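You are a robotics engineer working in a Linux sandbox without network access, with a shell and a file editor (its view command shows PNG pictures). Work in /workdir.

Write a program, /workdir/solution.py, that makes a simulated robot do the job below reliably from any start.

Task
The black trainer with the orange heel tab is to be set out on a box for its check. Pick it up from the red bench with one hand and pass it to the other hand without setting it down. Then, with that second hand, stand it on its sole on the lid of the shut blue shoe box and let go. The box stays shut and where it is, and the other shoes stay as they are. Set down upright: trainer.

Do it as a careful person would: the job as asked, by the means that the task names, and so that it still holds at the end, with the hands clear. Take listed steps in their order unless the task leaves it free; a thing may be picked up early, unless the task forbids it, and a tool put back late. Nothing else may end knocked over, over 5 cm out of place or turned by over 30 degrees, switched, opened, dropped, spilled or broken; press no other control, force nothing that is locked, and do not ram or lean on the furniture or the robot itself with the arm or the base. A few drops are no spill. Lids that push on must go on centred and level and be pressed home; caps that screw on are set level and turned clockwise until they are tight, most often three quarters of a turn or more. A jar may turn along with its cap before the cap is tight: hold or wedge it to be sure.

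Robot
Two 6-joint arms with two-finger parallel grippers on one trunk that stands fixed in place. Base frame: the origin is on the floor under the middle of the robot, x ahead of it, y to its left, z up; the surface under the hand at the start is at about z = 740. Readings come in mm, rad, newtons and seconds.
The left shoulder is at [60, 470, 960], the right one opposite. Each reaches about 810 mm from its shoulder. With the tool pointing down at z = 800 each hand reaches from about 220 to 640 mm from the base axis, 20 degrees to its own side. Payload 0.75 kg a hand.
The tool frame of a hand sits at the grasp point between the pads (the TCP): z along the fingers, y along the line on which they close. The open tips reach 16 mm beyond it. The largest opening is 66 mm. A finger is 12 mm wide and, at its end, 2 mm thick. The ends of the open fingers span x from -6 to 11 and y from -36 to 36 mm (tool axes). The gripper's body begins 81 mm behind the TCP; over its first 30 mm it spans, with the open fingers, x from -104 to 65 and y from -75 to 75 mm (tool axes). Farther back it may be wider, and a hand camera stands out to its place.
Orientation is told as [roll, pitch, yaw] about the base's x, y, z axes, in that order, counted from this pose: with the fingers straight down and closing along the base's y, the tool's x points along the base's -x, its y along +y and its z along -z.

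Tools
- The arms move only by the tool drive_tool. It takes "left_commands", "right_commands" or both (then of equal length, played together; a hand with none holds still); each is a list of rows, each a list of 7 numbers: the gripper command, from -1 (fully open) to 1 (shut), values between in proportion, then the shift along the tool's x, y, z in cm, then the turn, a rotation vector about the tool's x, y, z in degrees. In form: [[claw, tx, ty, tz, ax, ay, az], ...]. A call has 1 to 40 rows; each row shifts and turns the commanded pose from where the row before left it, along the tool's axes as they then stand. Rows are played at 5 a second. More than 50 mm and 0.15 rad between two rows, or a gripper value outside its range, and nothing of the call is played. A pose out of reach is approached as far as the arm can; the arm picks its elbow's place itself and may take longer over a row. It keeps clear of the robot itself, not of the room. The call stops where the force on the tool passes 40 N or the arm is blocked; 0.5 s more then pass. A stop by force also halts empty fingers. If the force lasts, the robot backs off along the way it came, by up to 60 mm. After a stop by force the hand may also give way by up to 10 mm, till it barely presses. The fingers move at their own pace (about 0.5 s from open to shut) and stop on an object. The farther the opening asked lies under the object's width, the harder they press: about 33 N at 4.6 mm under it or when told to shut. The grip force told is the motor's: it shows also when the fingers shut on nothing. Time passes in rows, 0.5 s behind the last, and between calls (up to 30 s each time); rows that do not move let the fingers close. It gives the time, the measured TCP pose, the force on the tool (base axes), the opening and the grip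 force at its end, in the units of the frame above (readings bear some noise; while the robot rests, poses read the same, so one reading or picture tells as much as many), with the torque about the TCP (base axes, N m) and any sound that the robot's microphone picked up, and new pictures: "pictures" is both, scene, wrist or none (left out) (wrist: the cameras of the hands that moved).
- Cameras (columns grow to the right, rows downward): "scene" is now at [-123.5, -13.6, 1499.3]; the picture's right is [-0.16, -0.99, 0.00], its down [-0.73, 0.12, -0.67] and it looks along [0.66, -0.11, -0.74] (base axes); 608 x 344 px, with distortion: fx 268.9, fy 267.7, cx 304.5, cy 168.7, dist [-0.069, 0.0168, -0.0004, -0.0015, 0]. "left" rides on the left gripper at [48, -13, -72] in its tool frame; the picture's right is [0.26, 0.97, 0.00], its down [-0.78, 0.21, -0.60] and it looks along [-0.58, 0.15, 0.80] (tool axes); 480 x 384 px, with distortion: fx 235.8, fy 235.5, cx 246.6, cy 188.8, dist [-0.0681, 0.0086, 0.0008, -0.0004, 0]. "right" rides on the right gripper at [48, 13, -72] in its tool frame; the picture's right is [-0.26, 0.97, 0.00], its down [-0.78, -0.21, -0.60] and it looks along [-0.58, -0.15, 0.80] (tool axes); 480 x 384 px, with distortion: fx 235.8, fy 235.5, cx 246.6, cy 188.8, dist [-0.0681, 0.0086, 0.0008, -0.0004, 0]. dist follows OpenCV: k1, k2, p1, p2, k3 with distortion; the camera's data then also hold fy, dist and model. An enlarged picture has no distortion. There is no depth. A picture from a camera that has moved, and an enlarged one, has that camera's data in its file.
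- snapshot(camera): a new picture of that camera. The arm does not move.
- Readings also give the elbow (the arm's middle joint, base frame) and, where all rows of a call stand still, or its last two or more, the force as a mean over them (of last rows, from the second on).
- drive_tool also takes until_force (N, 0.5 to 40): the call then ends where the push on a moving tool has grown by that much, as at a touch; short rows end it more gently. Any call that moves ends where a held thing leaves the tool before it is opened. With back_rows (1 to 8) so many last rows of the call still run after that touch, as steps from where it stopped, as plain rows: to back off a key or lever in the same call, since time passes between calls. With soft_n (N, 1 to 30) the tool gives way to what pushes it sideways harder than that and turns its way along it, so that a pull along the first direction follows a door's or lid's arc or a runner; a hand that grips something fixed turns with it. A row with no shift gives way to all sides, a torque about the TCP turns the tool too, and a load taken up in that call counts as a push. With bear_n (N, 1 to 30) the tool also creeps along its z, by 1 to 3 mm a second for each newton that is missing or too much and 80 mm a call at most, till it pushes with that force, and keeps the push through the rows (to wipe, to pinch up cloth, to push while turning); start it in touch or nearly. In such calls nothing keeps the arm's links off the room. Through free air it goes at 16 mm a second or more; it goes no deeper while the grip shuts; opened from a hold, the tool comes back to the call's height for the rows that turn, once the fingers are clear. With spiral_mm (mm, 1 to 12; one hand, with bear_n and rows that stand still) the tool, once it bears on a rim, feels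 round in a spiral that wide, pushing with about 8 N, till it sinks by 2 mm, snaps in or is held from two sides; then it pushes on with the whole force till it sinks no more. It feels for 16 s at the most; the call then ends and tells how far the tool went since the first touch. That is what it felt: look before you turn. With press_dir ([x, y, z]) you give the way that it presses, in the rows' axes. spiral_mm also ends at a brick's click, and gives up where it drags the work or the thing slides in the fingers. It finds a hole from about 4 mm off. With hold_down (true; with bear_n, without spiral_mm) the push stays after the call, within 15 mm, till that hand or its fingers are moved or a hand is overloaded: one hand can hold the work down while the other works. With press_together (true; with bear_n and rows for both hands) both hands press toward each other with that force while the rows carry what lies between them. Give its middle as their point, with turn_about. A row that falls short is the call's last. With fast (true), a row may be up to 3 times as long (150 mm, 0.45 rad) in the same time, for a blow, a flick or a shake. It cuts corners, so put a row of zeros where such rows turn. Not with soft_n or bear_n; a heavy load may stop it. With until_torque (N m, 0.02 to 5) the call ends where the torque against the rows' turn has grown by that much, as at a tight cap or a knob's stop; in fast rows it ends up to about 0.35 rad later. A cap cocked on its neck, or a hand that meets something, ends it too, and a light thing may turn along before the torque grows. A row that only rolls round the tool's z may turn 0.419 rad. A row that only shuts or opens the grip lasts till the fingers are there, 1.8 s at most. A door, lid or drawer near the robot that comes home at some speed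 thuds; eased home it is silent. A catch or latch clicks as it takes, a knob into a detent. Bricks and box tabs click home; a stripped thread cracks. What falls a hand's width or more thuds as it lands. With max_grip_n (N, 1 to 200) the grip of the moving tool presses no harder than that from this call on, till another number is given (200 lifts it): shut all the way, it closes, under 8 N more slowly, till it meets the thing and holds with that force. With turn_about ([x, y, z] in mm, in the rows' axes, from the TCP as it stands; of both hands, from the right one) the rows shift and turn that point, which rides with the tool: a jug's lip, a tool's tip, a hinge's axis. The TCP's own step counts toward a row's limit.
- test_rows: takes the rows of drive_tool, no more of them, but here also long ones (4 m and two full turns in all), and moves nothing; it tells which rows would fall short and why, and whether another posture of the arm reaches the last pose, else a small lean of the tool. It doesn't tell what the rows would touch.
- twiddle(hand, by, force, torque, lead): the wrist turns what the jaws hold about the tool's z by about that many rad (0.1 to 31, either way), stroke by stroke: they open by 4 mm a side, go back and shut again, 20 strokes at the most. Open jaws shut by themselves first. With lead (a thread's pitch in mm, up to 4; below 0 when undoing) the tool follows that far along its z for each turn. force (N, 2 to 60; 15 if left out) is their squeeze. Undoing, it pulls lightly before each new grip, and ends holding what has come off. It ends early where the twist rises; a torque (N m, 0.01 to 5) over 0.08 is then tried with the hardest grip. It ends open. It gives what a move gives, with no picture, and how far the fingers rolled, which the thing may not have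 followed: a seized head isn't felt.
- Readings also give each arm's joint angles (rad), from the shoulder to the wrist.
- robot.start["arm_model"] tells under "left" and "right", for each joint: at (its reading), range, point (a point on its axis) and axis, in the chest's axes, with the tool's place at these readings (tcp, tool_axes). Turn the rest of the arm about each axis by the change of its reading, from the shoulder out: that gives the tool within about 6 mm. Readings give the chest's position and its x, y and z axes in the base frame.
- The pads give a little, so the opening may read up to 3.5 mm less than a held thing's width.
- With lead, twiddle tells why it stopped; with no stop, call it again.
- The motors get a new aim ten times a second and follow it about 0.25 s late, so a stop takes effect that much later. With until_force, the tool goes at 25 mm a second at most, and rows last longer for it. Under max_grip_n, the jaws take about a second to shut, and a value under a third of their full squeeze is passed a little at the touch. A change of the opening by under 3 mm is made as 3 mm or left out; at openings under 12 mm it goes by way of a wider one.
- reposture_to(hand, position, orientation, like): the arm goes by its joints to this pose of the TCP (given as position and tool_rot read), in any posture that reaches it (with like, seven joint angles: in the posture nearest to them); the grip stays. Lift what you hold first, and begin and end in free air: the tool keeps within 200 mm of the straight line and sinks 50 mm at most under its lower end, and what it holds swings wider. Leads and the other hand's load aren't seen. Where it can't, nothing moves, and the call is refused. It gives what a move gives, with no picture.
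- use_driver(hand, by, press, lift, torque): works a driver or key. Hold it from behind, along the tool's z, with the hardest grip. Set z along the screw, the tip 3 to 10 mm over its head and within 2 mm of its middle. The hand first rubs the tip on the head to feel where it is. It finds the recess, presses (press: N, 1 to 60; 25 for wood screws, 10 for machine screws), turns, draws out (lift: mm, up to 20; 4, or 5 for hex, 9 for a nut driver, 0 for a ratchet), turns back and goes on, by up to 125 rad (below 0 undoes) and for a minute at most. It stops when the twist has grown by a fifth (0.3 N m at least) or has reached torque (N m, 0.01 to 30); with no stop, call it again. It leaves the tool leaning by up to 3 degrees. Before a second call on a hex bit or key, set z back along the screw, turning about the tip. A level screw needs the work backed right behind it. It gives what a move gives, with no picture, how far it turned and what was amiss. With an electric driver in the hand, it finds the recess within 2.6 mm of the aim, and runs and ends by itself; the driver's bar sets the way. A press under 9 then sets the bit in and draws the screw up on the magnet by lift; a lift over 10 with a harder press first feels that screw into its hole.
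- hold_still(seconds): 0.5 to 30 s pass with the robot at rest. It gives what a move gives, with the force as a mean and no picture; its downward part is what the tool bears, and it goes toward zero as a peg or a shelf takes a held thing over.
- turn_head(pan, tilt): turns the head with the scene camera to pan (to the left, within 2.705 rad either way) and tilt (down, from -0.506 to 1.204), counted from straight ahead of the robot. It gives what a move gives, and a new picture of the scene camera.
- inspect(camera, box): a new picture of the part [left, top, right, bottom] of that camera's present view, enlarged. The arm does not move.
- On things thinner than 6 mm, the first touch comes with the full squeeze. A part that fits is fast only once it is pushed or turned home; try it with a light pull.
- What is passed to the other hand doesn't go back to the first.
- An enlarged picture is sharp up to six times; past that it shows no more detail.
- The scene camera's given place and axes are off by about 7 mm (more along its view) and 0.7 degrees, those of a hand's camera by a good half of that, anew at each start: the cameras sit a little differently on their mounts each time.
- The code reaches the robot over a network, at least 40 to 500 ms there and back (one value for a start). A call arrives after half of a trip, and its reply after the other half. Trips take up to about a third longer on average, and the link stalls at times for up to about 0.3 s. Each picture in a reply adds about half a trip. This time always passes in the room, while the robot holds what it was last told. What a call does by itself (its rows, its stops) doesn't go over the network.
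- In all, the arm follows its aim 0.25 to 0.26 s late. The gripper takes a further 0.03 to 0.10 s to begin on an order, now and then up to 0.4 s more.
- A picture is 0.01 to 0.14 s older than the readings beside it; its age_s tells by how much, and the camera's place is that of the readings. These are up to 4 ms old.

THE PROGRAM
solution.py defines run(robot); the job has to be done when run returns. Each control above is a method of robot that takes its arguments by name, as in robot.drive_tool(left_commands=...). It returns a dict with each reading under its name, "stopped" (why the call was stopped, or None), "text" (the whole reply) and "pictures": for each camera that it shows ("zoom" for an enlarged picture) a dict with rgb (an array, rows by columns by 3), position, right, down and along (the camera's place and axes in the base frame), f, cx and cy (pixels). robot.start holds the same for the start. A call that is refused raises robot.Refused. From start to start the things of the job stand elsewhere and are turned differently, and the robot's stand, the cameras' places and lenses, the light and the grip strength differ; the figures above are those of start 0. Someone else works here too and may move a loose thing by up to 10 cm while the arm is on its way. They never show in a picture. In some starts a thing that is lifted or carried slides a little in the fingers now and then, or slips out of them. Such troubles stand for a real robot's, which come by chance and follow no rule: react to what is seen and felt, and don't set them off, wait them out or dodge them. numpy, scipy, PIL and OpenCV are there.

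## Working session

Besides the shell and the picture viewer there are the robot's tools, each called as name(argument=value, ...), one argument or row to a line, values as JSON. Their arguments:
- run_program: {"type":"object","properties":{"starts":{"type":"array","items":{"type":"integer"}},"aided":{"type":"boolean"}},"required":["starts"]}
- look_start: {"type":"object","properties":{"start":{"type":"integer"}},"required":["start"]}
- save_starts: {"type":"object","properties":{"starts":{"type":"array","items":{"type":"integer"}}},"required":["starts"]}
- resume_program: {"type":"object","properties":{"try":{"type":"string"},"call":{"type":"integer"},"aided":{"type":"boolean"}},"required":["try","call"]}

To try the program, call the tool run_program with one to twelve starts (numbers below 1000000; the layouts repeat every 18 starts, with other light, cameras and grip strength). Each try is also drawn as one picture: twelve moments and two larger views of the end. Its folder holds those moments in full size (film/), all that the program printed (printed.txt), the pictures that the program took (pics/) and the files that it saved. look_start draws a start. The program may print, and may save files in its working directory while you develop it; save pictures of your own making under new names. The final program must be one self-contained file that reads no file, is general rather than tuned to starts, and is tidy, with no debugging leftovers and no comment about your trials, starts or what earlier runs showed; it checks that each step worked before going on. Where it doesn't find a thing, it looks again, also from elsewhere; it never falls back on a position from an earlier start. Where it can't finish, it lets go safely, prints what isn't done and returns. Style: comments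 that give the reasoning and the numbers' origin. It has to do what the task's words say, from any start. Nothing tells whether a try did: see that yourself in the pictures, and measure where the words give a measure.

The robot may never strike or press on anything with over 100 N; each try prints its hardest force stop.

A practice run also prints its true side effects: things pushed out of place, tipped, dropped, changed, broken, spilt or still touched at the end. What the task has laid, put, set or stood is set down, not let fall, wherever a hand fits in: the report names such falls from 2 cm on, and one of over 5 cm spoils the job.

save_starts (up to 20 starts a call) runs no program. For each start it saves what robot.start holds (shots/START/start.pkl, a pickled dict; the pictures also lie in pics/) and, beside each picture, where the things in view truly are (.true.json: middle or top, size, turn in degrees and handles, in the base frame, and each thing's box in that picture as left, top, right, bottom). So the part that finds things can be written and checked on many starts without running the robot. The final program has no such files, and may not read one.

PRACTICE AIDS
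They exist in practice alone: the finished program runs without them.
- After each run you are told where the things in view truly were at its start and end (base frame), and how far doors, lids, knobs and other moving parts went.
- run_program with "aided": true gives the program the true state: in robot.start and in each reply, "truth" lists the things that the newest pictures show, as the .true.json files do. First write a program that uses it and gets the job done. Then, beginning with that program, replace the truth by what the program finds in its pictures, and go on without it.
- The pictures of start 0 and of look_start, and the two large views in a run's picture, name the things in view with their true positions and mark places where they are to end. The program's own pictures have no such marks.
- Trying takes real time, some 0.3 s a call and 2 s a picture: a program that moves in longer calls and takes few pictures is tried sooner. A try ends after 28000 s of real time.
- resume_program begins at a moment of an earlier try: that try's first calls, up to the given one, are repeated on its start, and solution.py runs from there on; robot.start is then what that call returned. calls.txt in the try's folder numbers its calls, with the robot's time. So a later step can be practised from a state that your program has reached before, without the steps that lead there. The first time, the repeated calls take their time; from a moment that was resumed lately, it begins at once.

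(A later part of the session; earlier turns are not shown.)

```bash
cd /workdir/dev && cat e_hand.py && cat e8.py && cat x_log.py y_dev.py
```

```text
# ---------------------------------------------------------------- moving

class Trouble(Exception):
    """A step did not work."""


class Hand:
    """One arm with its gripper and camera."""

    WIDEST = 66.0
    FIRM = 200      # the value of max_grip_n that lifts the limit

    def __init__(self, robot, readings, side):
        """readings is shared by both hands and always holds the newest reply."""
        self.robot, self.readings, self.side = robot, readings, side
        self.aim = self.pose            # the commanded pose, from which rows are counted
        self.opening = self.WIDEST      # the commanded opening
        self.squeeze = self.FIRM
        self.leads = np.zeros((2, 6))   # for each joint, turning backward and forward
        self.told_mount = inv(self.pose) @ camera_of(robot.start["pictures"][side])
        self.mount = self.told_mount

        model = robot.start["arm_model"][side]
        _, shoulder, _, elbow, _, wrist, _ = np.array(model["point"])
        self.shoulder = shoulder + robot.start["chest position"]
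        self.links = np.linalg.norm(np.diff([shoulder, elbow, wrist, model["tcp"]], axis=0), axis=1)
        self.ranges = np.degrees(np.delete(model["range"], 2, axis=0))   # the third never moves
        # The upper arm is cranked: the line to the elbow leans more than the shoulder reads.
        upper = elbow - shoulder
        self.crank = np.arctan2(np.cross([0, 0, 1], upper) @ model["axis"][1], upper[2])
        self.crank -= model["at"][1]
        self.outward = np.sign(self.shoulder[1])
        self.rest = shift(300, 540 * self.outward, 1090) @ DOWN    # out of the head's view

    @property
    def pose(self):
        pose = shift(*self.readings[self.side + "_position"])
        angles = self.readings[self.side + "_tool_rot"]
        pose[:3, :3] = Rotation.from_euler("xyz", angles).as_matrix()
        return pose @ DOWN

    @property
    def width(self):
        return self.readings[self.side + "_width"]

    def joints(self, pose):
        """The joint angles for a pose, elbow up; the elbow is straight where it is too far."""
        upper, fore, tool = self.links
        wrist = pose[:3, 3] - tool * pose[:3, 2] - self.shoulder
        span = min(np.linalg.norm(wrist), upper + fore - 0.01)
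        swing = np.arctan2(wrist[1], wrist[0])
        lean = np.arctan2(np.hypot(*wrist[:2]), wrist[2])
        up = np.arccos((upper ** 2 + span ** 2 - fore ** 2) / (2 * upper * span))
        down = np.arccos((fore ** 2 + span ** 2 - upper ** 2) / (2 * fore * span))
        rest = Rotation.from_euler("ZY", [swing, lean + down]).as_matrix().T @ pose[:3, :3]
        return np.degrees([swing, lean - up - self.crank, up + down + self.crank,
                           np.arctan2(rest[1, 2], rest[0, 2]), np.arccos(rest[2, 2].clip(-1, 1)),
                           np.arctan2(rest[2, 1], -rest[2, 0])])

    def pose_at(self, joints):
        swing, lift, bend, roll, pitch, twist = joints
        upper, fore, tool = self.links
        crank = np.degrees(self.crank)
        return (shift(*self.shoulder) @ turn(z=swing) @ turn(y=lift + crank) @ shift(z=upper)
                @ turn(y=bend - crank) @ shift(z=fore)
                @ turn(z=roll) @ turn(y=pitch) @ turn(z=twist) @ shift(z=tool))

    def leeway(self, poses):
        """The least angle that any joint has to spare on the way through these poses.

        A straight elbow and a straight wrist count as limits, since the arm cannot follow
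        a line through them.
        """
        joints = np.array([self.joints(pose) for pose in poses[:1] + through(poses, 25, 6)])
        joints = np.unwrap(joints, period=360, axis=0)
        return min((joints - self.ranges[:, 0]).min(), (self.ranges[:, 1] - joints).min(),
                   joints[:, 2].min() - 25, joints[:, 4].min() - 8)

    def drive(self, path, opening=None):
        """Plays one row for each pose."""
        if opening is not None:
            self.opening = opening
        claw = 1 - 2 * self.opening / self.WIDEST
        for first in range(0, len(path), 40):
            part = path[first:first + 40]
            steps = [step_to(a, b) for a, b in zip([self.aim] + part, part)]
            rows = [np.r_[claw, step[:3] / 10, step[3:]].tolist() for step in steps]
            try:
                reply = self.robot.drive_tool(max_grip_n=self.squeeze,
                                              **{self.side + "_commands": rows})
            except self.robot.Refused as refusal:
                raise Trouble(refusal) from refusal
            self.readings.update(reply)
            if reply["stopped"] or "commanded pose is now" in reply["text"]:
                self.aim = self.pose
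                raise Trouble(reply["stopped"] or f"the {self.side} arm fell short")
            self.aim = part[-1]

    def follow(self, path):
        """Leads the tool through closely spaced poses.

        Friction makes each joint trail its aim, so the aim leads by as much as that joint
        trailed when it last turned the same way. The lead is taken back at the end, or the
        joint would creep on.
        """
        wanted = np.array([self.joints(pose) for pose in [self.pose] + path])
        forward = np.clip(np.diff(wanted, axis=0) / 0.15 + 0.5, 0, 1)
        aims = wanted[1:] + (1 - forward) * self.leads[0] + forward * self.leads[1]
        aims = [*aims, aims[-1], aims[-1], wanted[-1] + self.leads.mean(axis=0)]
        self.drive(through([self.aim, *map(self.pose_at, aims)], 49, 8.5))   # a row's limits
        short = wanted[-1] - self.joints(self.pose)
        self.leads += 0.6 * np.array([1 - forward[-1], forward[-1]]) * short
        self.leads = self.leads.clip(-2.5, 2.5)
        note("     follow", self.side[0], len(path), step_to(path[-1], self.pose), "short", short, *self.leads)

    def move(self, *poses, mm=15, degrees=5):
        """Moves in straight lines, by so much a row."""
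        if self.leeway([self.pose, *poses]) < 0:
            raise Trouble(f"the way is out of the {self.side} arm's reach")
        self.follow(through([self.pose, *poses], mm, degrees))

    def swing(self, goal):
        """Goes through free air with all joints turning evenly, so that none meets a limit."""
        path = [self.pose]
        for pose in map(self.pose_at, np.linspace(self.joints(self.pose), self.joints(goal), 200)):
            distance, angle = apart(path[-1], pose)
            if distance > 32 or angle > 6:
                path.append(pose)
        self.follow(path[1:-1] + [goal])

    def leaning(self, pose):
        """The pose, leaned toward the shoulder about the fingers as little as it takes."""
        pivot = pose @ shift(z=-8)
        axis = np.cross((0, 0, -1), apply(inv(pivot), self.shoulder))
        for lean in range(36):
            pose = pivot @ turn(*axis / np.linalg.norm(axis) * lean) @ shift(z=8)
            if self.joints(pose)[2] > 38:
                break
        return pose

    def withdraw(self):
        """Draws the empty hand back along its fingers, up over the shoes and off to its rest."""
        if apart(self.pose, self.rest)[0] > 50:
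            back = self.pose @ shift(z=-np.clip(1150 - self.pose[2, 3], 0, 90))
            self.follow(through([self.pose, self.leaning(back)], 12, 5))
            self.swing(self.rest)

    def grip(self, opening):
        self.drive([self.aim] * 3, opening)

    def shut(self):
        self.squeeze = self.FIRM
        self.grip(0)

    def picture(self):
        return self.robot.snapshot(camera=self.side)["pictures"][self.side]

    def look(self):
        """The view of the hand's camera past the fingers."""
        picture = self.picture()
        tool = camera_of(picture) @ inv(self.told_mount)
        view = View(picture, tool @ self.mount)
        view.hide(grown(fingers(self.width) + roots(self.width), 1.5), tool)
        return view

    def calibrate(self):
        """Finds where the camera sits on the hand from the outline of the open fingers.

        Where dark things lie behind the fingers, the hand turns to another background.
        """
        best = SEEN
        for angle in (0, 40, -40):
            self.swing(self.rest @ turn(z=-angle * self.outward))
            view = View(self.picture(), self.told_mount)
            # The fingers mirror the red of the bench, but stay darker than any shadow on it.
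            matcher = Matcher(view, fingers(self.width), view.dark | (view.value < 50), view.value,
                              trim=roots(self.width))
            match = matcher.search(np.eye(4), (4, 4, 4, 0.4, 0.4, 0.4), self.told_mount[:3, 3])
            if match.score > best:
                best, self.mount = match.score, inv(match.pose) @ self.told_mount
            if best > CERTAIN:
                break

def run(robot):
    job = Job(robot)
    for hand in job.hands: hand.calibrate()
    hand = job.first
    trainer = job.survey()
    def tr(): 
        t = truth(robot.inspect(camera='scene', box=[100, 60, 400, 300])); return t['tilt'], t['foot_top_z']
    for z, lean, opening, y in VARIANTS:
      try:
        x = -123.5 + (z - 60) * 0.3
        grips = [shift(x, y, z) @ turn(y=lean) @ turn(z=90 * f) @ DOWN @ inv(TIPS) @ shift(x=2) for f in (1, -1)]
        grips.sort(key=lambda grip: apply(trainer @ grip, np.vstack(gripper(0)))[:, 0].max())
        grip = grips[0]
        hand.opening = opening; hand.squeeze = 200
        hand.swing(hand.leaning(trainer @ grip @ shift(20, 0, -150)))
        trainer = job.close_in(hand, trainer, grip, [((0, 0, -90), (10, 10, 15)), ((0, 0, z - 110), (3.5, 5, 8)), ((0, 0, z - 84), (3.5, 6, 8)), ((0, 0, 0), (7, 8, 12))])
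        miss = step_to(hand.leaning(trainer @ grip), hand.pose); F = job.readings['left_force']
        hand.shut()
        out = [f"w{hand.width} f{job.readings['left_grasp_force']}"]
        at = hand.pose
        hand.move(raised(at, 45), mm=12)
        try:
            for n in (200, 10, 5):
                hand.squeeze = n
                hand.drive([hand.aim] * 12)
                t = tr(); out.append(f"{n}: w{hand.width} t{t[0]} z{t[1][0]:.0f}")
                if t[1][0] < 743: break
        except Trouble as e: out.append('lost')
        note('RESULT', z, lean, opening, y, miss[:3], F, *out)
        hand.squeeze = 200
        if hand.width > 3: hand.move(raised(at, 8), mm=12)
        hand.grip(42)
        hand.move(hand.leaning(hand.pose @ shift(z=-90)))
      except Trouble as e:
        note('RESULT', z, lean, e); hand.grip(42); hand.withdraw(); trainer = job.survey()
VARIANTS = [(52, 20, 42, 5), (52, 20, 42, 5), (47, 20, 42, 5), (52, 15, 42, 5), (47, 15, 42, 5), (47, 15, 42, 8), (47, 15, 50, 5), (47, 15, 36, 5), (47, 10, 42, 5)]

import pickle
np.set_printoptions(suppress=True, precision=1, linewidth=200)
def fmt(T):
    return f"{T[:3,3]} ypr {Rotation.from_matrix(T[:3,:3]).as_euler('ZYX',degrees=True)}"
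def truth(r, name='orange'):
    for t in r.get('truth', []):
        if t['name'].startswith(name): return t
def true_pose(r, name='orange'):
    t = truth(r, name)
    return shift(*t['centre'][:2], t['foot_top_z'][0]) @ turn(z=t['yaw'])
def tstr(r):
    t = truth(r)
    return t and (t['centre'], t['yaw'], t['tilt'], t['foot_top_z'])
def overlay(m, pose, text=''):
    v = m.view
    im = (255 * (v.rgb / 255) ** .6).astype(np.uint8)
    im[v.shown == 0] = im[v.shown == 0] * 0.6 + 20
    P, n, way, astray = m.edges(pose, 8)
    d = np.linalg.norm(apply(pose, P) - v.camera[:3, 3], axis=1)
    on = np.abs(way) < np.maximum(1.5, 2 * v.focal[0] / d)
    for q, o, a in zip(v.project(apply(pose, P)), on, astray):
        cv2.circle(im, tuple(int(t) for t in np.round(q)), 1, (0, 255, 0) if o else (255, 255, 255) if a else (255, 0, 255), -1)
    cv2.putText(im, text, (3, im.shape[0] - 6), 0, 0.5, (255, 255, 0), 1)
    return im
def load_pic(f):
    import json
    p = json.load(open(f + '.json')); p['rgb'] = cv2.imread(f + '.png')[..., ::-1].copy(); return p
def ypr(p, a): 
    T = shift(*p); T[:3, :3] = Rotation.from_euler('ZYX', a, degrees=True).as_matrix(); return T

# ---- development wrappers
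_state = dict(n=0, r={}, t=0, truth=None, log=[])
def note(*a):
    with open('notes.txt', 'a') as f: _print(f"[{_state['t']:.0f}]", *a, file=f)
_print = print
def print(*a): note('PRINT', *a); _print(*a)
_search = Matcher.search
def _logged(self, guess, spread, pivot=(0, 0, 0), tries=25):
    m = _search(self, guess, spread, pivot, tries)
    _state['n'] += 1
    kind = 'shoe' if self.shape is TRAINER else 'box' if self.shape is BOX else 'fing'
    at = shift(*pivot)
    note(f"  m{_state['n']:03d} {kind} {m.count} {m.score:.2f}", fmt(m.pose), 'moved', step_to(guess @ at, m.pose @ at), _state['truth'] if self.view.rgb.shape[1] != 480 and kind == 'shoe' else '')
    cv2.imwrite(f"m{_state['n']:03d}.jpg", overlay(self, m.pose, f"{m.count} {m.score:.2f}")[..., ::-1])
    return m
Matcher.search = _logged
class _Spy:
    def __init__(self, robot): self._r = robot
    def __getattr__(self, name):
        f = getattr(self._r, name)
        if name in ('start', 'Refused'): return f
        def g(**k):
            r = f(**k)
            _state['t'] = r.get('time', _state['t'])
            if r.get('pictures'): _state['truth'] = tstr(r)
            if r.get('stopped') or 'sound' in r['text'] or 'hear' in r['text']: note('REPLY', [l for l in r['text'].split('\n') if not l.startswith(('left_', 'right_', 'chest', 'head', 'time'))])
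            return r
        return g
_run = run
def run(robot):
    import traceback
    try: _run(_Spy(robot))
    except Exception as e:
        note(traceback.format_exc()); print('CRASH', repr(e))
```

```bash
cd /workdir/dev && cat a_geo.py b_shapes.py c_vis.py d_find.py; cat show.sh sum.sh ed.py; cat /tmp/t12.py
```

```text
import contextlib
import itertools

import cv2
import numpy as np
from scipy.spatial.transform import Rotation

# ---------------------------------------------------------------- geometry
# Poses are 4 x 4 matrices; lengths are in mm and angles in degrees.

DOWN = np.diag([-1.0, 1.0, -1.0, 1.0])   # the tool with its fingers straight down


def shift(x=0.0, y=0.0, z=0.0):
    pose = np.eye(4)
    pose[:3, 3] = x, y, z
    return pose


def turn(x=0.0, y=0.0, z=0.0):
    """The turn with this rotation vector."""
    pose = np.eye(4)
    pose[:3, :3] = Rotation.from_rotvec([x, y, z], degrees=True).as_matrix()
    return pose


def raised(pose, height):
    return shift(z=height) @ pose


def inv(pose):
    return np.linalg.inv(pose)


def apply(pose, points):
    return np.asarray(points, float) @ pose[:3, :3].T + pose[:3, 3]


def step_to(a, b):
    """Shift and turn from pose a to pose b, in the axes of a: six numbers."""
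    d = inv(a) @ b
    return np.r_[d[:3, 3], Rotation.from_matrix(d[:3, :3]).as_rotvec(degrees=True)]


def stepped(pose, step):
    return pose @ shift(*step[:3]) @ turn(*step[3:])


def apart(a, b):
    """Distance and angle between two poses."""
    step = step_to(a, b)
    return np.linalg.norm(step[:3]), np.linalg.norm(step[3:])


def through(poses, mm, degrees):
    """The straight ways from pose to pose in steps of at most this size, without the first."""
    path = []
    for a, b in zip(poses, poses[1:]):
        distance, angle = apart(a, b)
        n = int(max(distance / mm, angle / degrees)) + 1
        path += [stepped(a, step_to(a, b) * k / n) for k in range(1, n + 1)]
    return path


def heading(pose):
    return np.degrees(np.arctan2(pose[1, 0], pose[0, 0]))


def standing(pose, level):
    """The pose stood upright at this height."""
    return shift(*pose[:2, 3], level) @ turn(z=heading(pose))


def block(xs, ys, zs):
    return np.array(list(itertools.product(xs, ys, zs)), float)



# ---------------------------------------------------------------- shapes
# A shape is a list of convex pieces, each given by its corners. The sizes of trainer, box and
# fingers are measured from their outlines in pictures.

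BENCH = 740.0   # the given height of the work surface

# The trainer's frame: origin on the ground under its middle, x toward the toe, z up. Each
# cross-section gives x, underside, top, the y of its middle and half its width at five levels.
LEVELS = (0, 0.17, 0.55, 0.85, 1)
SECTIONS = [
    (-139, 10, 16, 1, 8, 10, 8, 7, 6),
    (-136, 6, 28, 1, 19, 22, 17, 11, 6),
    (-131, 1, 51, 1, 28, 30, 23, 15, 7),
    (-124, 1, 74, 1, 35, 37, 28, 19, 9),
    (-117, 0, 86, 1, 38, 40, 32, 23, 14),
    (-100, 0, 90, 2, 40, 42, 36, 29, 22),
    (-76, 0, 77, 3, 40, 42, 36, 31, 25),
    (-50, 0, 80, 3, 39, 41, 36, 31, 23),
    (-47, 0, 100, 4, 39, 40, 32, 20, 7),
    (-10, 0, 95, 3, 42, 43, 33, 20, 8),
    (15, 0, 82, 2, 45, 46, 36, 22, 9),
    (45, 0, 62, 1, 48, 49, 40, 25, 11),
    (70, 1, 56, -1, 47, 48, 39, 25, 11),
    (95, 3, 51, -3, 42, 43, 35, 23, 11),
    (112, 7, 47, -5, 34, 35, 29, 18, 8),
    (125, 11, 39, -5, 24, 26, 21, 13, 5),
    (134, 16, 29, -5, 13, 15, 12, 8, 4),
    (139, 19, 20, -5, 1, 3, 3, 3, 3),
]
RINGS = [np.array([(x, middle + side * half, low + (high - low) * level)
                   for half, level in zip(halves, LEVELS) for side in (-1, 1)], float)
         for x, low, high, middle, *halves in SECTIONS]
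TRAINER = [np.vstack(pair) for pair in zip(RINGS, RINGS[1:])]
HEEL_TAB = [block((-134, -108), (-11, 14), (70, 108))]

LID = 120.0     # the top of the lid over the bench
BOX = [np.vstack([block((-159.5, 159.5), (-99.5, 99.5), (84, LID - 4)),     # rounded edges
                  block((-155.5, 155.5), (-95.5, 95.5), (LID,))]),
       block((-153.5, 153.5), (-93.5, 93.5), (0, 84))]

TIPS = shift(3.5, 0, 16)    # the middle between the fingertips in the tool's frame


def fingers(opening):
    """The two wedges that are the front 60 mm of the fingers."""
    wedge = np.vstack([block((-1.4, 8.4), (-0.3, 1.6), (16,)),
                       block((-22.5, 21), (5.3, 27.2), (-45,))]) + (0, opening / 2, 0)
    return [wedge, wedge * (1, -1, 1)]


def roots(opening):
    """The rear parts of the fingers."""
    root = block((-27, 27), (3, 30), (-35, -75)) + (0, opening / 2, 0)
    return [root, root * (1, -1, 1)]


def gripper(opening):
    return fingers(opening) + roots(opening) + [
        block((-25, 25), (-75, 75), (-75, -100)),       # the rail
        block((25, 65), (-25, 25), (-72, -110)),        # the camera
        block((-25, -120), (-25, 25), (-88, -135)),     # the housing opposite it
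        block((-30, 30), (-30, 30), (-100, -230))]      # the wrist


def grown(shape, margin):
    cube = block(*[(-margin, margin)] * 3)
    return [(piece[:, None] + cube).reshape(-1, 3) for piece in shape]

# ---------------------------------------------------------------- seeing

SEEN = 0.35
CERTAIN = 0.75


class View:
    """A picture without distortion, its camera, and what its colours can be."""

    def __init__(self, picture, camera=None):
        self.focal = np.array([picture["f"], picture.get("fy", picture["f"])])
        self.middle = np.array([picture["cx"], picture["cy"]])
        self.camera = camera_of(picture) if camera is None else camera
        self.rgb = picture["rgb"]
        if picture.get("dist") is not None:
            matrix = np.vstack([np.c_[np.diag(self.focal), self.middle], [0, 0, 1]])
            self.rgb = cv2.undistort(self.rgb, matrix, np.asarray(picture["dist"], float))
        r, g, b = cv2.split(cv2.GaussianBlur(self.rgb.astype(np.float32), (0, 0), 0.8))
        self.value = np.maximum(np.maximum(r, g), b)
        self.shown = np.ones(r.shape, np.uint8)
        # Ratios hold up in shadow: about 0.45 on bench and box, under 0.15 on black cloth.
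        # The 15 keeps the grain of dark pixels from counting as colour.
        redness = (r - g) / (r + g + 15)
        blueness = (b - r) / (b + r + 15)
        self.red = redness > 0.25
        self.blue = blueness > 0.22
        self.blueness = blueness
        # The tab has more green over its blue than the bench has: 0.075 more by this measure.
        warmth = cv2.GaussianBlur((g - b) / (r + 15), (0, 0), 1.2)
        bench = np.median(warmth[self.red]) if self.red.any() else 0.0
        self.orange = self.red & (warmth > bench + 0.045)
        self.dark = (redness < 0.2) & (blueness < 0.22) & (self.value < 100)

    def project(self, points):
        local = (points - self.camera[:3, 3]) @ self.camera[:3, :3]
        return local[..., :2] / np.maximum(local[..., 2:], 3.0) * self.focal + self.middle

    def mask(self, shape, pose):
        """The pixels that a shape covers."""
        mask = np.zeros(self.value.shape, np.uint8)
        for piece in shape:
            points = apply(pose, piece)
            if ((points - self.camera[:3, 3]) @ self.camera[:3, 2]).max() > 3:
                corners = np.round(self.project(points) * 16).astype(np.int32)
                cv2.fillConvexPoly(mask, cv2.convexHull(corners), 1, shift=4)
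        return mask

    def hide(self, shape, pose):
        """Leaves out of all fits what lies behind this shape."""
        self.shown[self.mask(shape, pose) > 0] = 0

    def outline(self, shape, pose):
        """Points every 4 px on a shape's outline: in the shape's frame, as pixels, and normals."""
        ends = []
        for piece in shape:
            pixels = self.project(apply(pose, piece)).astype(np.float32)
            hull = cv2.convexHull(pixels, returnPoints=False)[:, 0]
            ends.append(np.stack([piece[hull], piece[np.roll(hull, -1)]]))
        a, b = np.concatenate(ends, axis=1)
        along = self.project(apply(pose, b)) - self.project(apply(pose, a))
        length = np.linalg.norm(along, axis=1)
        count = np.minimum(np.round(length / 4), 60).astype(int)
        side = np.repeat(np.arange(len(a)), count)
        part = (np.arange(len(side)) - (np.cumsum(count) - count)[side] + 0.5) / count[side]
        points = a[side] + (b - a)[side] * part[:, None]
        normals = along[side, ::-1] * [1, -1] / length[side, None]
        pixels = self.project(apply(pose, points))
        free = 1 - self.mask(shape, pose)
        outer = sample(free, pixels[:, None] + normals[:, None] * [[2], [5]]).min(axis=1) > 0.7
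        return points[outer], pixels[outer], normals[outer]


def camera_of(picture):
    pose = shift(*picture["position"])
    axes = np.array([picture["right"], picture["down"], picture["along"]]).T
    pose[:3, :3] = Rotation.from_matrix(axes).as_matrix()
    return pose


def sample(image, pixels):
    """The image at a two-dimensional array of pixels; zero outside it."""
    if pixels.size == 0:
        return np.zeros(pixels.shape[:-1], np.float32)
    return cv2.remap(np.asarray(image, np.float32), pixels.astype(np.float32), None,
                     cv2.INTER_LINEAR)


class Matcher:
    """Lays the outline of a known shape onto the edge of its colour in one view."""

    def __init__(self, view, shape, colour, contrast, trim=(), may_cover=False):
        """colour marks what may be the shape, contrast rises from the shape outward, and trim
        is the parts of the shape that have another colour."""
        self.view, self.shape, self.contrast, self.trim = view, shape, contrast, trim
        self.colour = colour.astype(np.float32)
        self.background = (~(colour | may_cover)).astype(np.float32)

    def edges(self, pose, reach):
        """For each outline point in sight, the way along its normal to an edge, or nan."""
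        points, pixels, normals = self.view.outline(self.shape, pose)
        ways = np.arange(-reach - 4, reach + 5.0)
        lines = pixels[:, None] + ways[:, None] * normals[:, None]
        shown = sample(self.view.shown > self.view.mask(self.trim, pose), lines) > 0.9
        keep = shown[:, reach + 1] & shown[:, reach + 7]
        points, normals, lines, shown = points[keep], normals[keep], lines[keep], shown[keep]
        colour = sample(self.colour, lines) > 0.5
        inside, outside = shown & colour, shown & ~colour
        rise = np.gradient(sample(self.contrast, lines), axis=1)
        i = np.arange(4, len(ways) - 4)
        edge = inside[:, i - 4] & inside[:, i - 3] & outside[:, i + 3] & outside[:, i + 4]
        merit = edge * rise[:, i] * (1 - 0.6 * (ways[i] / reach) ** 2)
        near = i[merit.argmax(axis=1)][:, None] + np.arange(-2, 3)
        weight = np.maximum(np.take_along_axis(rise, near, axis=1), 1e-4) ** 2
        way = (weight * ways[near]).sum(axis=1) / weight.sum(axis=1)
        way[merit.max(axis=1) <= 0] = np.nan
        astray = shown & (sample(self.background, lines) > 0.5)
        return points, normals, way, astray[:, reach]

    def fit(self, guess, spread, reach=30, start=None, pivot=(0, 0, 0)):
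        """The pose that fits best, and its Match.

        spread tells how far off the guess may be, along and about the shape's axes at the
        pivot: what the outline leaves open stays as guessed.
        """
        pose = guess if start is None else start
        at = shift(*pivot)
        firmness = 1 / np.asarray(spread, float) ** 2
        for reach in np.geomspace(reach, 5, 8).round().astype(int):
            points, normals, way, _ = self.edges(pose, reach)
            found = np.isfinite(way)
            points, normals, way = points[found], normals[found], way[found]
            here = self.view.project(apply(pose, points))
            moved = self.view.project(apply(pose, points + 0.1 * np.eye(3)[:, None]))
            per_mm = ((moved - here) * normals).sum(axis=2).T / 0.1
            slope = np.c_[per_mm, np.radians(np.cross(points - pivot, per_mm))]
            to_guess = step_to(pose @ at, guess @ at)
            step = np.zeros(6)
            for scale in (reach / 2, reach / 4, reach / 4):   # stray edges lose their weight
                weight = 1 / (1 + ((way - slope @ step) / scale) ** 2) ** 2 / (reach / 2) ** 2
                step = np.linalg.solve(slope.T @ (slope * weight[:, None]) + np.diag(firmness),
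                                       slope.T @ (weight * way) + firmness * to_guess)
            pose = stepped(pose @ at, step) @ inv(at)
        return Match(self, pose)

    def search(self, guess, spread, pivot=(0, 0, 0), tries=25):
        """The best of several fits that begin at poses scattered round the guess."""
        scatter = np.random.default_rng(0)
        at = shift(*pivot)
        best = self.fit(guess, spread, pivot=pivot)
        for _ in range(tries):
            if best.score > CERTAIN:
                break
            start = stepped(guess @ at, scatter.normal(0, spread)) @ inv(at)
            best = max(best, self.fit(guess, spread, start=start, pivot=pivot), key=Match.worth)
        return best


class Match:
    """How well a pose agrees with the picture."""

    def __init__(self, matcher, pose):
        self.pose = pose
        points, _, way, astray = matcher.edges(pose, 8)
        # The shapes are true to about 2 mm, and edges are found to about a pixel.
        distance = np.linalg.norm(apply(pose, points) - matcher.view.camera[:3, 3], axis=1)
        on_edge = np.abs(way) < np.maximum(1.5, 2 * matcher.view.focal[0] / distance)
        self.count = int(on_edge.sum())
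        # An outline that lies over the background speaks against the pose; one that runs
        # through other dark things says nothing.
        self.score = (self.count - 2 * (astray & ~on_edge).sum()) / max(len(way), 30)


    def worth(self):
        return self.score


def trainer_in(view, held_by=()):
    return Matcher(view, TRAINER, view.dark, view.value, trim=[*HEEL_TAB, *held_by])


def box_in(view):
    return Matcher(view, BOX, view.blue, -view.blueness, may_cover=view.dark)


def shows_tab(view, pose):
    """Whether there is orange at the heel: a third of the tab's top, which is 19 by 12 mm."""
    mm_per_pixel = np.linalg.norm(pose[:3, 3] - view.camera[:3, 3]) / view.focal[0]
    return (view.orange * view.mask(HEEL_TAB, pose)).sum() * mm_per_pixel ** 2 > 75


def patches(view, colour, length, width, level, count):
    """Where the colour fills a patch of this size at this height, with plain surface round it.

    Gives the best few as poses on the floor; each may be wrong by half a turn.
    """
    cell = 8
    grid = np.stack(np.meshgrid(np.arange(100, 900, cell), np.arange(-800, 800, cell), level,
                                indexing="ij"), axis=-1)[:, :, 0]     # all that the arms reach
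    pixels = view.project(grid)
    inside = sample(colour * view.shown, pixels)
    around = sample((view.red | view.blue) * ~colour * view.shown, pixels)
    x, y = np.mgrid[-28:29, -28:29] * cell
    headings = np.arange(0, 180, 10)
    merits = []
    for angle in np.radians(headings):
        along = np.abs(x * np.cos(angle) + y * np.sin(angle))
        across = np.abs(y * np.cos(angle) - x * np.sin(angle))
        patch, wider = ((along / (length / 2 + rim)) ** 3 + (across / (width / 2 + rim)) ** 3 < 1
                        for rim in (0, 30))
        ring = wider & ~patch
        merits.append(cv2.filter2D(inside, -1, patch / patch.sum())
                      * cv2.filter2D(around, -1, ring / ring.sum()))
    merit, best_heading = np.max(merits, axis=0), headings[np.argmax(merits, axis=0)]
    for _ in range(count):
        peak = np.unravel_index(merit.argmax(), merit.shape)
        if merit[peak] < 0.15:
            return
        yield shift(*grid[peak][:2]) @ turn(z=best_heading[peak])
        merit[np.linalg.norm(grid - grid[peak], axis=2) < width] = 0

#!/bin/sh
# show.sh RUNDIR [grep pattern]
sed 's/  */ /g; s/\[ /[/g' /workdir/runs/$1/notes.txt | grep -E "${2:-.}" | cut -c1-${3:-210}
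#!/bin/sh
# sum.sh RUNNO : one line of key figures per try
cd /workdir
for r in runs/$1_*; do python - $r <<'P'
import sys,re
L=open(sys.argv[1]+'/notes.txt').read().split('\n')
sc=lambda l: float(l.split()[4])
def low(sel): 
    x=[(sc(l),l.split()[1]) for l in sel]; return '%.2f(%s)'%min(x) if x else '-'
M=[l for l in L if re.search(r'\] +m\d',l)]
w=[l for l in M if ' shoe ' in l and '([' not in l]
h=[l for l in M if ' shoe ' in l and '([' in l and '740.0, 844' not in l and '859.0, 963' not in l]
g=lambda k:[l.split()[2] for l in L if re.match(r'\[\d+\] %s '%k,l)]
sl=[l.split()[-1] for l in L if ' slide ' in l]
t=[re.search(r', (\d+), \[',L[i+1])[1] for i,l in enumerate(L) if '] wrist' in l and '([' in L[i+1]]
print(sys.argv[1][9:],'fing',low([l for l in M if 'fing' in l]),'wrist',low([l for l in w if sc(l)>0]),'head',low(h),'box',low([l for l in M if ' box ' in l]),'miss',len(g('miss')),'w',*g('heel'),*sl[:2],'|',*g('toe'),*sl[-1:],'tilt',*t,'prints',len(g('PRINT'))-1)
P
done
def sub(f,a,b):
    s=open(f).read(); assert a in s,(f,a); open(f,'w').write(s.replace(a,b))
def between(f,a,b,new):
    s=open(f).read(); i=s.index(a); j=s.index(b,i); open(f,'w').write(s[:i]+new+s[j:])
exec(open('../solution.py').read())
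import json,glob,time,sys
class Rb: pass
rng=np.random.default_rng(1)
N=int(sys.argv[1])
for s in range(18):
    rb=Rb(); rb.start=pickle.load(open(f'../shots/{s}/start.pkl','rb')); J=Job(rb)
    t=[]
    for f in glob.glob(f'../shots/{s}/**/*.true.json',recursive=True):
        x=json.load(open(f)); t+=x if isinstance(x,list) else x['things']
    J.note_lid(raised(true_pose({'truth':t},'box lid'),-84)); S0=true_pose({'truth':t}); o=[]; t0=time.time()
    hand=J.first
    for k in range(N):
        a=2*np.pi*k/max(N-1,1)
        S=S0 if k==0 else shift(100*np.cos(a),100*np.sin(a))@S0
        grips = [heel_grip(facing) for facing in (1, -1)]
        grips.sort(key=lambda grip: apply(S @ grip, np.vstack(gripper(0)))[:, 0].max())
        r='NONE'
        for i,grip in enumerate(grips):
            above, on = (hand.leaning(S @ grip @ shift(*at)) for at in ((20, 0, -150), (0, 0, 0)))
            lee=hand.leeway([above, on])
            w=lee>5 and J.way_by_heel(hand, S, inv(S) @ on)
            if w: r=f"{i}:{w[-1][1,3]:.0f}/{heading(w[-1]):.0f}/n{len(w)}"; break
            r+=f"({lee:.0f})"
        o.append(r)
    print(s,J.lid[:2,3],round(heading(S0)),*o,round((time.time()-t0)/N,1))
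```

```bash
cd /workdir && ls runs | tail -30; for s in 39 45 24; do echo == $s; grep -E "RESULT|REPLY|miss" runs/019_start$s/notes.txt | cut -c1-230 | head -70; done
```

```text
016_start23
016_start24
016_start26
016_start27
016_start29
016_start30
016_start32
016_start33
016_start35
017_start23
017_start26
017_start36
017_start37
017_start38
017_start39
017_start40
017_start42
017_start43
017_start45
017_start46
017_start49
018_start26
018_start37
018_start39
018_start45
019_start24
019_start26
019_start37
019_start39
019_start45
== 39
[18] RESULT 52 20 the trainer is not where the left hand expects it
[39] miss (0, 0, -90) [-4.   3.4  1.  -1.1 -0.9 -0.5]
[41] miss (0, 0, -58) [-7.7  1.6  3.6 -1.4 -1.3  0.3]
[43] miss (0, 0, -58) [-3.8 -4.8  2.1  1.3  0.6  0.7]
[44] REPLY ["left joints allow a turn about the tool's z of: [1.745, -4.189]", 'stops so far: 1, the hardest at 40 N', 'stopped in row 4 (left hand): the force on the tool passed its limit at 40 N (the readings are from after the 
[44] RESULT 52 20 stopped in row 4 (left hand): the force on the tool passed its limit at 40 N (the readings are from after the stop); the commanded pose is now the measured one
[64] miss (0, 0, -90) [-5.   2.6  2.2 -1.3 -0.9 -0.3]
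[66] miss (0, 0, -63) [-5.8  2.7  0.2 -0.9 -0.7  0.5]
[68] miss (0, 0, -63) [-3.7 -4.4  5.5 -1.   0.4  0.5]
[69] miss (0, 0, -63) [-3.1 -3.4  1.5  1.2  0.8  0.8]
[71] miss (0, 0, -37) [-6.1  7.7 -7.2 -1.5  0.3  0.7]
[73] miss (0, 0, -37) [-2.6 -0.6  0.6  0.2  0.4  0.6]
[75] miss (0, 0, 0) [ -7.   12.9 -12.6  -0.8  -0.    1. ]
[77] miss (0, 0, 0) [ -6.6  13.4 -11.6  -1.2  -0.5   0.3]
[79] miss (0, 0, 0) [ -6.8  13.3 -11.3  -1.4  -0.8  -0.5]
[81] miss (0, 0, 0) [ -6.3  13.1 -10.7  -1.4  -0.7  -0.6]
[83] miss (0, 0, 0) [ -6.7  13.  -11.1  -1.6  -0.9  -0.4]
[83] RESULT 47 20 the left hand does not come to its place on the trainer
[103] miss (0, 0, -90) [-3.6 -2.5  6.2  0.6  0.1  0.4]
[105] miss (0, 0, -58) [-4.3 -2.3  6.1 -0.3 -0.4  0.7]
[107] miss (0, 0, -58) [-2.5 -8.1 10.7 -0.1  0.1  0.2]
[108] miss (0, 0, -58) [-2.1 -2.1  0.1  1.2  0.7  0.8]
[110] miss (0, 0, -32) [-4.4  0.9 -3.6  0.3  0.7  0.3]
[112] miss (0, 0, -32) [-1.9  2.1 -2.5 -0.2 -0.1  0.2]
[114] miss (0, 0, 0) [ -7.6  10.6 -10.6  -0.6  -0.6  -0.3]
[116] miss (0, 0, 0) [ -6.7  10.7 -11.4  -1.2  -0.5   0.1]
[118] REPLY ["left joints allow a turn about the tool's z of: [1.571, -4.363]", 'stops so far: 2, the hardest at 40 N', 'stopped in row 4 (left hand): the force on the tool passed its limit at 40 N (the readings are from after the
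[118] RESULT 52 15 stopped in row 4 (left hand): the force on the tool passed its limit at 40 N (the readings are from after the stop); the commanded pose is now the measured one
[138] miss (0, 0, -90) [-4.3  2.2  3.1 -1.6  0.1 -0.2]
[140] miss (0, 0, -63) [-10.6  -0.2   1.7  -0.9   0.1   1.3]
[142] miss (0, 0, -63) [-2.4 -6.6  6.3  0.7  0.6  0.7]
[143] miss (0, 0, -63) [-1.8 -7.   5.4  0.7  0.1  0.6]
[145] miss (0, 0, -63) [-1.9 -0.5  1.1  0.1 -0.   0.1]
[147] miss (0, 0, -37) [ -5.3  15.1 -12.7  -0.2   0.1   0.6]
[149] miss (0, 0, -37) [ -5.3  14.7 -11.   -0.8  -0.2   0.6]
[150] miss (0, 0, -37) [ -5.   14.7 -10.1  -2.   -0.2  -0.2]
[152] miss (0, 0, -37) [-4.7 14.1 -9.4 -1.  -0.1  0.4]
[154] miss (0, 0, -37) [-4.9 13.7 -8.9 -1.8 -0.2  0.3]
[154] RESULT 47 15 the left hand does not come to its place on the trainer
[174] miss (0, 0, -90) [-4.6 -6.5  7.7  0.3  0.2 -0.2]
[177] miss (0, 0, -63) [-3.8 -1.7  2.6  0.7 -0.1  0.4]
[179] REPLY ["left joints allow a turn about the tool's z of: [1.571, -4.363]", 'stops so far: 3, the hardest at 40 N', 'stopped in row 4 (left hand): the force on the tool passed its limit at 40 N (the readings are from after the
[179] RESULT 47 15 stopped in row 4 (left hand): the force on the tool passed its limit at 40 N (the readings are from after the stop); the commanded pose is now the measured one
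[199] miss (0, 0, -90) [-3.1  1.2  3.3 -1.3 -0.5 -0.5]
[201] miss (0, 0, -63) [-7.4  5.5 -2.4 -0.9 -0.7  0.3]
[203] miss (0, 0, -63) [-3.5  1.5 -1.   0.3 -0.   0.1]
[205] RESULT 47 15 the trainer is not where the left hand expects it
[227] miss (0, 0, -90) [-4.  -7.2  5.3  0.9 -0.   0.2]
[230] RESULT 47 15 the trainer is not where the left hand expects it
[252] RESULT 47 10 the trainer is not where the left hand expects it
[255] REPLY ["left joints allow a turn about the tool's z of: [1.745, -4.189]", 'stops so far: 4, the hardest at 40 N', 'stopped in row 3 (left hand): the force on the tool passed its limit at 40 N (the readings are from after the
    note('RESULT', z, lean, e); hand.grip(42); hand.withdraw(); trainer = job.survey()
== 45
[20] miss (0, 0, -90) [ 6.5 -5.4 -0.9 -1.2  0.6 -0.2]
[23] miss (0, 0, -58) [ 4.8 -1.6 -3.1 -0.8  0.1 -0.6]
[25] miss (0, 0, -58) [ 0.1 -0.4  0.1 -0.5 -0.2  0.1]
[27] miss (0, 0, -32) [ 1.6  0.5 -3.6 -0.2  0.2 -0. ]
[30] miss (0, 0, 0) [ 0.1  0.4 -7.1 -0.6  0.8  0.4]
[45] RESULT 52 20 42 5 [ 0.1  0.4 -7.1] [-0.4, -4.0, 10.2] w15.1 f24.1 200: w15.0 t2 z765 10: w15.3 t2 z764 5: w17.0 t10 z731
[56] RESULT 52 20 the trainer is not where the left hand expects it
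[79] miss (0, 0, -90) [ 4.8 -7.5  1.7 -0.3 -0.  -0.1]
[81] miss (0, 0, -63) [ 3.  -2.8  0.5 -0.2  0.  -0.6]
[83] miss (0, 0, -37) [ 3.4 -0.9  0.5 -0.1  0.3 -0.3]
[86] miss (0, 0, 0) [  0.4   2.  -11.7  -0.9   0.8   0.2]
[102] RESULT 47 20 42 5 [  0.4   2.  -11.7] [0.8, -9.1, 16.3] w15.3 f24.1 200: w15.3 t2 z779 10: w15.6 t1 z780 5: w15.9 t1 z780
[113] miss (0, 0, -90) [ 4.6  0.2 -2.2  0.   0.  -1.2]
[115] miss (0, 0, -58) [ 4.2 -4.1 -1.5  0.4  0.2 -0.7]
[118] miss (0, 0, -58) [-0.3 -0.6 -0.3 -0.2 -0.1 -0. ]
[120] miss (0, 0, -32) [ 2.5  0.7 -5.6 -0.1  0.3 -0.7]
[122] miss (0, 0, 0) [-2.8  0.4 -4.9 -0.5 -0.4 -1.2]
[142] RESULT 52 15 42 5 [-2.8  0.4 -4.9] [-6.6, 3.2, -1.8] w17.2 f24.3 200: w16.9 t1 z781 10: w17.2 t1 z781 5: w17.2 t1 z781
[154] miss (0, 0, -90) [ 6.6 -3.4 -1.6  0.2  0.1 -0.9]
[156] miss (0, 0, -63) [ 4.  -2.5 -1.7  0.6 -0.  -0.9]
[158] miss (0, 0, -63) [-0.2 -0.1  1.3  0.2 -0.1  0.2]
[161] miss (0, 0, -37) [ 0.8 -1.7 -5.4  0.2  0.1 -0.4]
[163] miss (0, 0, 0) [-1.   2.4 -5.8 -0.4 -0.7 -2.5]
[183] RESULT 47 15 42 5 [-1.   2.4 -5.8] [-7.2, 0.1, -1.1] w19.4 f24.4 200: w19.1 t2 z783 10: w19.2 t2 z782 5: w19.4 t2 z783
[194] miss (0, 0, -90) [ 4.6 -4.2 -0.6  0.3 -0.  -0.7]
[197] miss (0, 0, -63) [ 2.7 -2.3 -2.   0.5  0.4 -0.5]
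[199] miss (0, 0, -37) [ 3.2 -0.4 -6.7  0.1  0.6 -0.7]
[201] REPLY ["left joints allow a turn about the tool's z of: [0.873, -5.061]", 'stops so far: 1, the hardest at 64 N', 'stopped in row 3 (left hand): the force on the tool passed its limit at 64 N (the readings are from after the
[201] RESULT 47 15 stopped in row 3 (left hand): the force on the tool passed its limit at 64 N (the readings are from after the stop); the commanded pose is now the measured one
[223] miss (0, 0, -90) [  7.3 -12.    2.    0.2   0.7  -0.2]
[225] miss (0, 0, -90) [ 0.  -3.8  1.8  0.3 -0.2 -0.1]
[227] miss (0, 0, -63) [ 4.  -4.2  2.2 -0.1 -0.  -0.5]
[230] miss (0, 0, -63) [-0.8 -0.3  3.6  0.  -0.3  0.3]
[232] miss (0, 0, -37) [ 4.  -2.5  0.1  0.1  0.1 -0.7]
[234] miss (0, 0, -37) [ 1.3  0.3 -0.7  0.1  0.3 -0. ]
[236] miss (0, 0, 0) [ 3.  -2.  -2.3 -0.1  0.2  0.2]
[256] RESULT 47 15 50 5 [ 3.  -2.  -2.3] [-7.0, -0.2, 2.7] w21.4 f24.0 200: w21.1 t3 z781 10: w21.1 t3 z781 5: w21.2 t3 z782
[268] miss (0, 0, -90) [ 8.8 -4.7 -0.6  0.   0.4 -0.5]
[270] miss (0, 0, -63) [ 4.2 -5.7 -2.  -0.4  0.3 -1. ]
[272] miss (0, 0, -63) [-1.2 -1.1  0.1 -0.2 -0.   0.2]
[274] miss (0, 0, -37) [ 0.2 -2.7 -1.5 -0.7 -0.3 -2.2]
[277] miss (0, 0, 0) [-0.5 -0.9 -4.6 -0.6 -0.8 -2.5]
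[296] RESULT 47 15 36 5 [-0.5 -0.9 -4.6] [-2.1, -1.8, 0.3] w21.8 f24.3 200: w21.6 t4 z781 10: w21.8 t4 z781 5: w21.8 t4 z781
[308] miss (0, 0, -90) [ 8.2 -4.3 -1.1  0.1  0.4 -0. ]
[310] miss (0, 0, -63) [ 2.5 -6.  -1.8 -0.1  0.3 -0.6]
[312] miss (0, 0, -63) [-0.2 -2.3 -0.6 -0.3  0.   0. ]
[315] miss (0, 0, -37) [ 2.9 -2.5 -6.2 -0.2  0.5 -0.6]
[317] RESULT 47 10 the trainer is not where the left hand expects it
== 24
[21] miss (0, 0, -90) [ 4.2  0.6 -2.1 -0.6  0.2 -0. ]
[23] miss (0, 0, -58) [ 1.2  1.6 -1.1 -0.2  0.4 -0. ]
[25] miss (0, 0, -32) [ 0.2  1.4 -2.4  0.3  0.4 -0. ]
[28] miss (0, 0, 0) [-0.9  2.4 -7.4  0.4  0.2 -0.2]
[44] RESULT 52 20 42 5 [-0.9  2.4 -7.4] [-2.3, -1.6, 3.3] w14.8 f32.6 200: w14.8 t0 z781 10: w14.8 t0 z781 5: w15.2 t0 z781
[56] RESULT 52 20 the trainer is not where the left hand expects it
[79] miss (0, 0, -90) [ 1.6  0.5 -2.5 -0.8  0.4  0.1]
[81] miss (0, 0, -63) [-0.5  1.  -2.5 -0.3  0.4 -0.1]
[84] miss (0, 0, -37) [-3.7  2.3 -4.3 -0.6  0.  -1.3]
[86] miss (0, 0, -37) [-3.7  1.8 -0.1  0.2  0.2 -0.4]
[88] miss (0, 0, -37) [-5.3  2.5  0.3  0.2 -0.5 -1.7]
[90] miss (0, 0, -37) [-5.8  1.7  1.   0.1 -0.7 -1.8]
[92] miss (0, 0, -37) [-5.3  1.4  0.2 -0.3 -0.6 -1.6]
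[92] RESULT 47 20 the left hand does not come to its place on the trainer
[115] miss (0, 0, -90) [ 3.8 -1.6  0.4 -0.1  0.5  0.7]
[118] miss (0, 0, -58) [ 0.8 -0.1 -1.1 -0.4  0.8  0.2]
[120] miss (0, 0, -32) [-0.8 -0.3 -1.1 -0.4  0.4 -0.3]
[123] miss (0, 0, 0) [-3.6  4.1 -2.5 -0.2 -0.3 -2. ]
[142] RESULT 52 15 42 5 [-3.6  4.1 -2.5] [-6.2, -0.8, -0.9] w19.1 f33.0 200: w18.7 t3 z780 10: w18.7 t3 z780 5: w19.1 t3 z780
[154] miss (0, 0, -90) [ 4.  -1.8 -0.5 -0.3  0.7  0.6]
[156] miss (0, 0, -63) [ 2.1 -0.1 -0.4 -0.3  0.5 -0.3]
[159] miss (0, 0, -37) [-1.  -1.5 -0.6 -0.2  0.1 -0.4]
[161] miss (0, 0, 0) [-2.6  3.8 -7.7 -0.5  0.1 -1.8]
[181] RESULT 47 15 42 5 [-2.6  3.8 -7.7] [0.9, -2.2, 2.8] w21.8 f33.1 200: w21.4 t3 z781 10: w21.4 t3 z782 5: w21.4 t3 z782
[192] miss (0, 0, -90) [ 4.1 -2.5  1.2  0.   0.6  0.5]
[194] miss (0, 0, -63) [ 0.6 -1.5 -0.1 -0.2  0.3 -0.2]
[197] miss (0, 0, -37) [  1.7  -1.  -12.4  -1.4   1.6  -0.5]
[199] miss (0, 0, -37) [-3.9  3.3  2.5 -0.  -0.3 -2.4]
[201] miss (0, 0, -37) [-4.3  0.9  0.3 -0.3 -0.1 -1.8]
[203] miss (0, 0, -37) [-4.9  1.3  2.7 -0.2 -0.5 -1. ]
[205] miss (0, 0, -37) [-5.3  0.7  1.5 -0.2 -0.2 -1.5]
[205] RESULT 47 15 the left hand does not come to its place on the trainer
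[229] miss (0, 0, -90) [ 1.7 -2.1  3.2  0.1  0.   0.5]
[232] miss (0, 0, -63) [ 1.8 -0.7  0.1 -0.5  0.7 -0.1]
[234] miss (0, 0, -37) [-1.4  0.6 -2.5 -0.7  0.3 -0.9]
[236] miss (0, 0, 0) [-1.3  1.2 -7.  -0.3  0.3 -1.7]
[256] RESULT 47 15 50 5 [-1.3  1.2 -7. ] [-3.1, -1.1, 3.8] w19.5 f32.7 200: w19.1 t3 z781 10: w19.1 t3 z781 5: w19.5 t3 z781
[267] miss (0, 0, -90) [ 3.1 -3.4  0.7  0.2  0.5  0.8]
[270] miss (0, 0, -63) [ 0.6 -0.5 -0.3  0.1  0.2 -0.3]
[272] miss (0, 0, -37) [  1.5  -0.9 -10.2  -0.2   1.3  -0.4]
[274] miss (0, 0, -37) [ 1.1 -0.7 -9.8 -0.4  1.3 -0.2]
[276] miss (0, 0, -37) [  3.6  -1.4 -12.1  -0.8   1.9  -1. ]
[278] REPLY ["left joints allow a turn about the tool's z of: [0.524, -5.585]", 'stops so far: 1, the hardest at 40 N', 'stopped in row 3 (left hand): the force on the tool passed its limit at 40 N (the readings are from after the
[278] RESULT 47 15 stopped in row 3 (left hand): the force on the tool passed its limit at 40 N (the readings are from after the stop); the commanded pose is now the measured one
[302] miss (0, 0, -90) [ 3.2 -3.3  4.9  0.3 -0.   0.3]
[304] miss (0, 0, -63) [ 1.5 -0.2  2.2  0.1  0.3 -0.4]
[307] miss (0, 0, -37) [  3.   -1.  -11.5  -0.4   1.6  -0.4]
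[309] miss (0, 0, -37) [  2.   -0.5 -10.3  -0.4   1.7  -0.5]
[311] miss (0, 0, -37) [  2.   -0.4 -10.4  -0.4   1.4  -0.2]
[313] REPLY ["left joints allow a turn about the tool's z of: [0.349, -5.585]", 'stops so far: 2, the hardest at 40 N', 'stopped in row 3 (left hand): the force on the tool passed its limit at 40 N (the readings are from after the
[313] RESULT 47 10 stopped in row 3 (left hand): the force on the tool passed its limit at 40 N (the readings are from after the stop); the commanded pose is now the measured one
```

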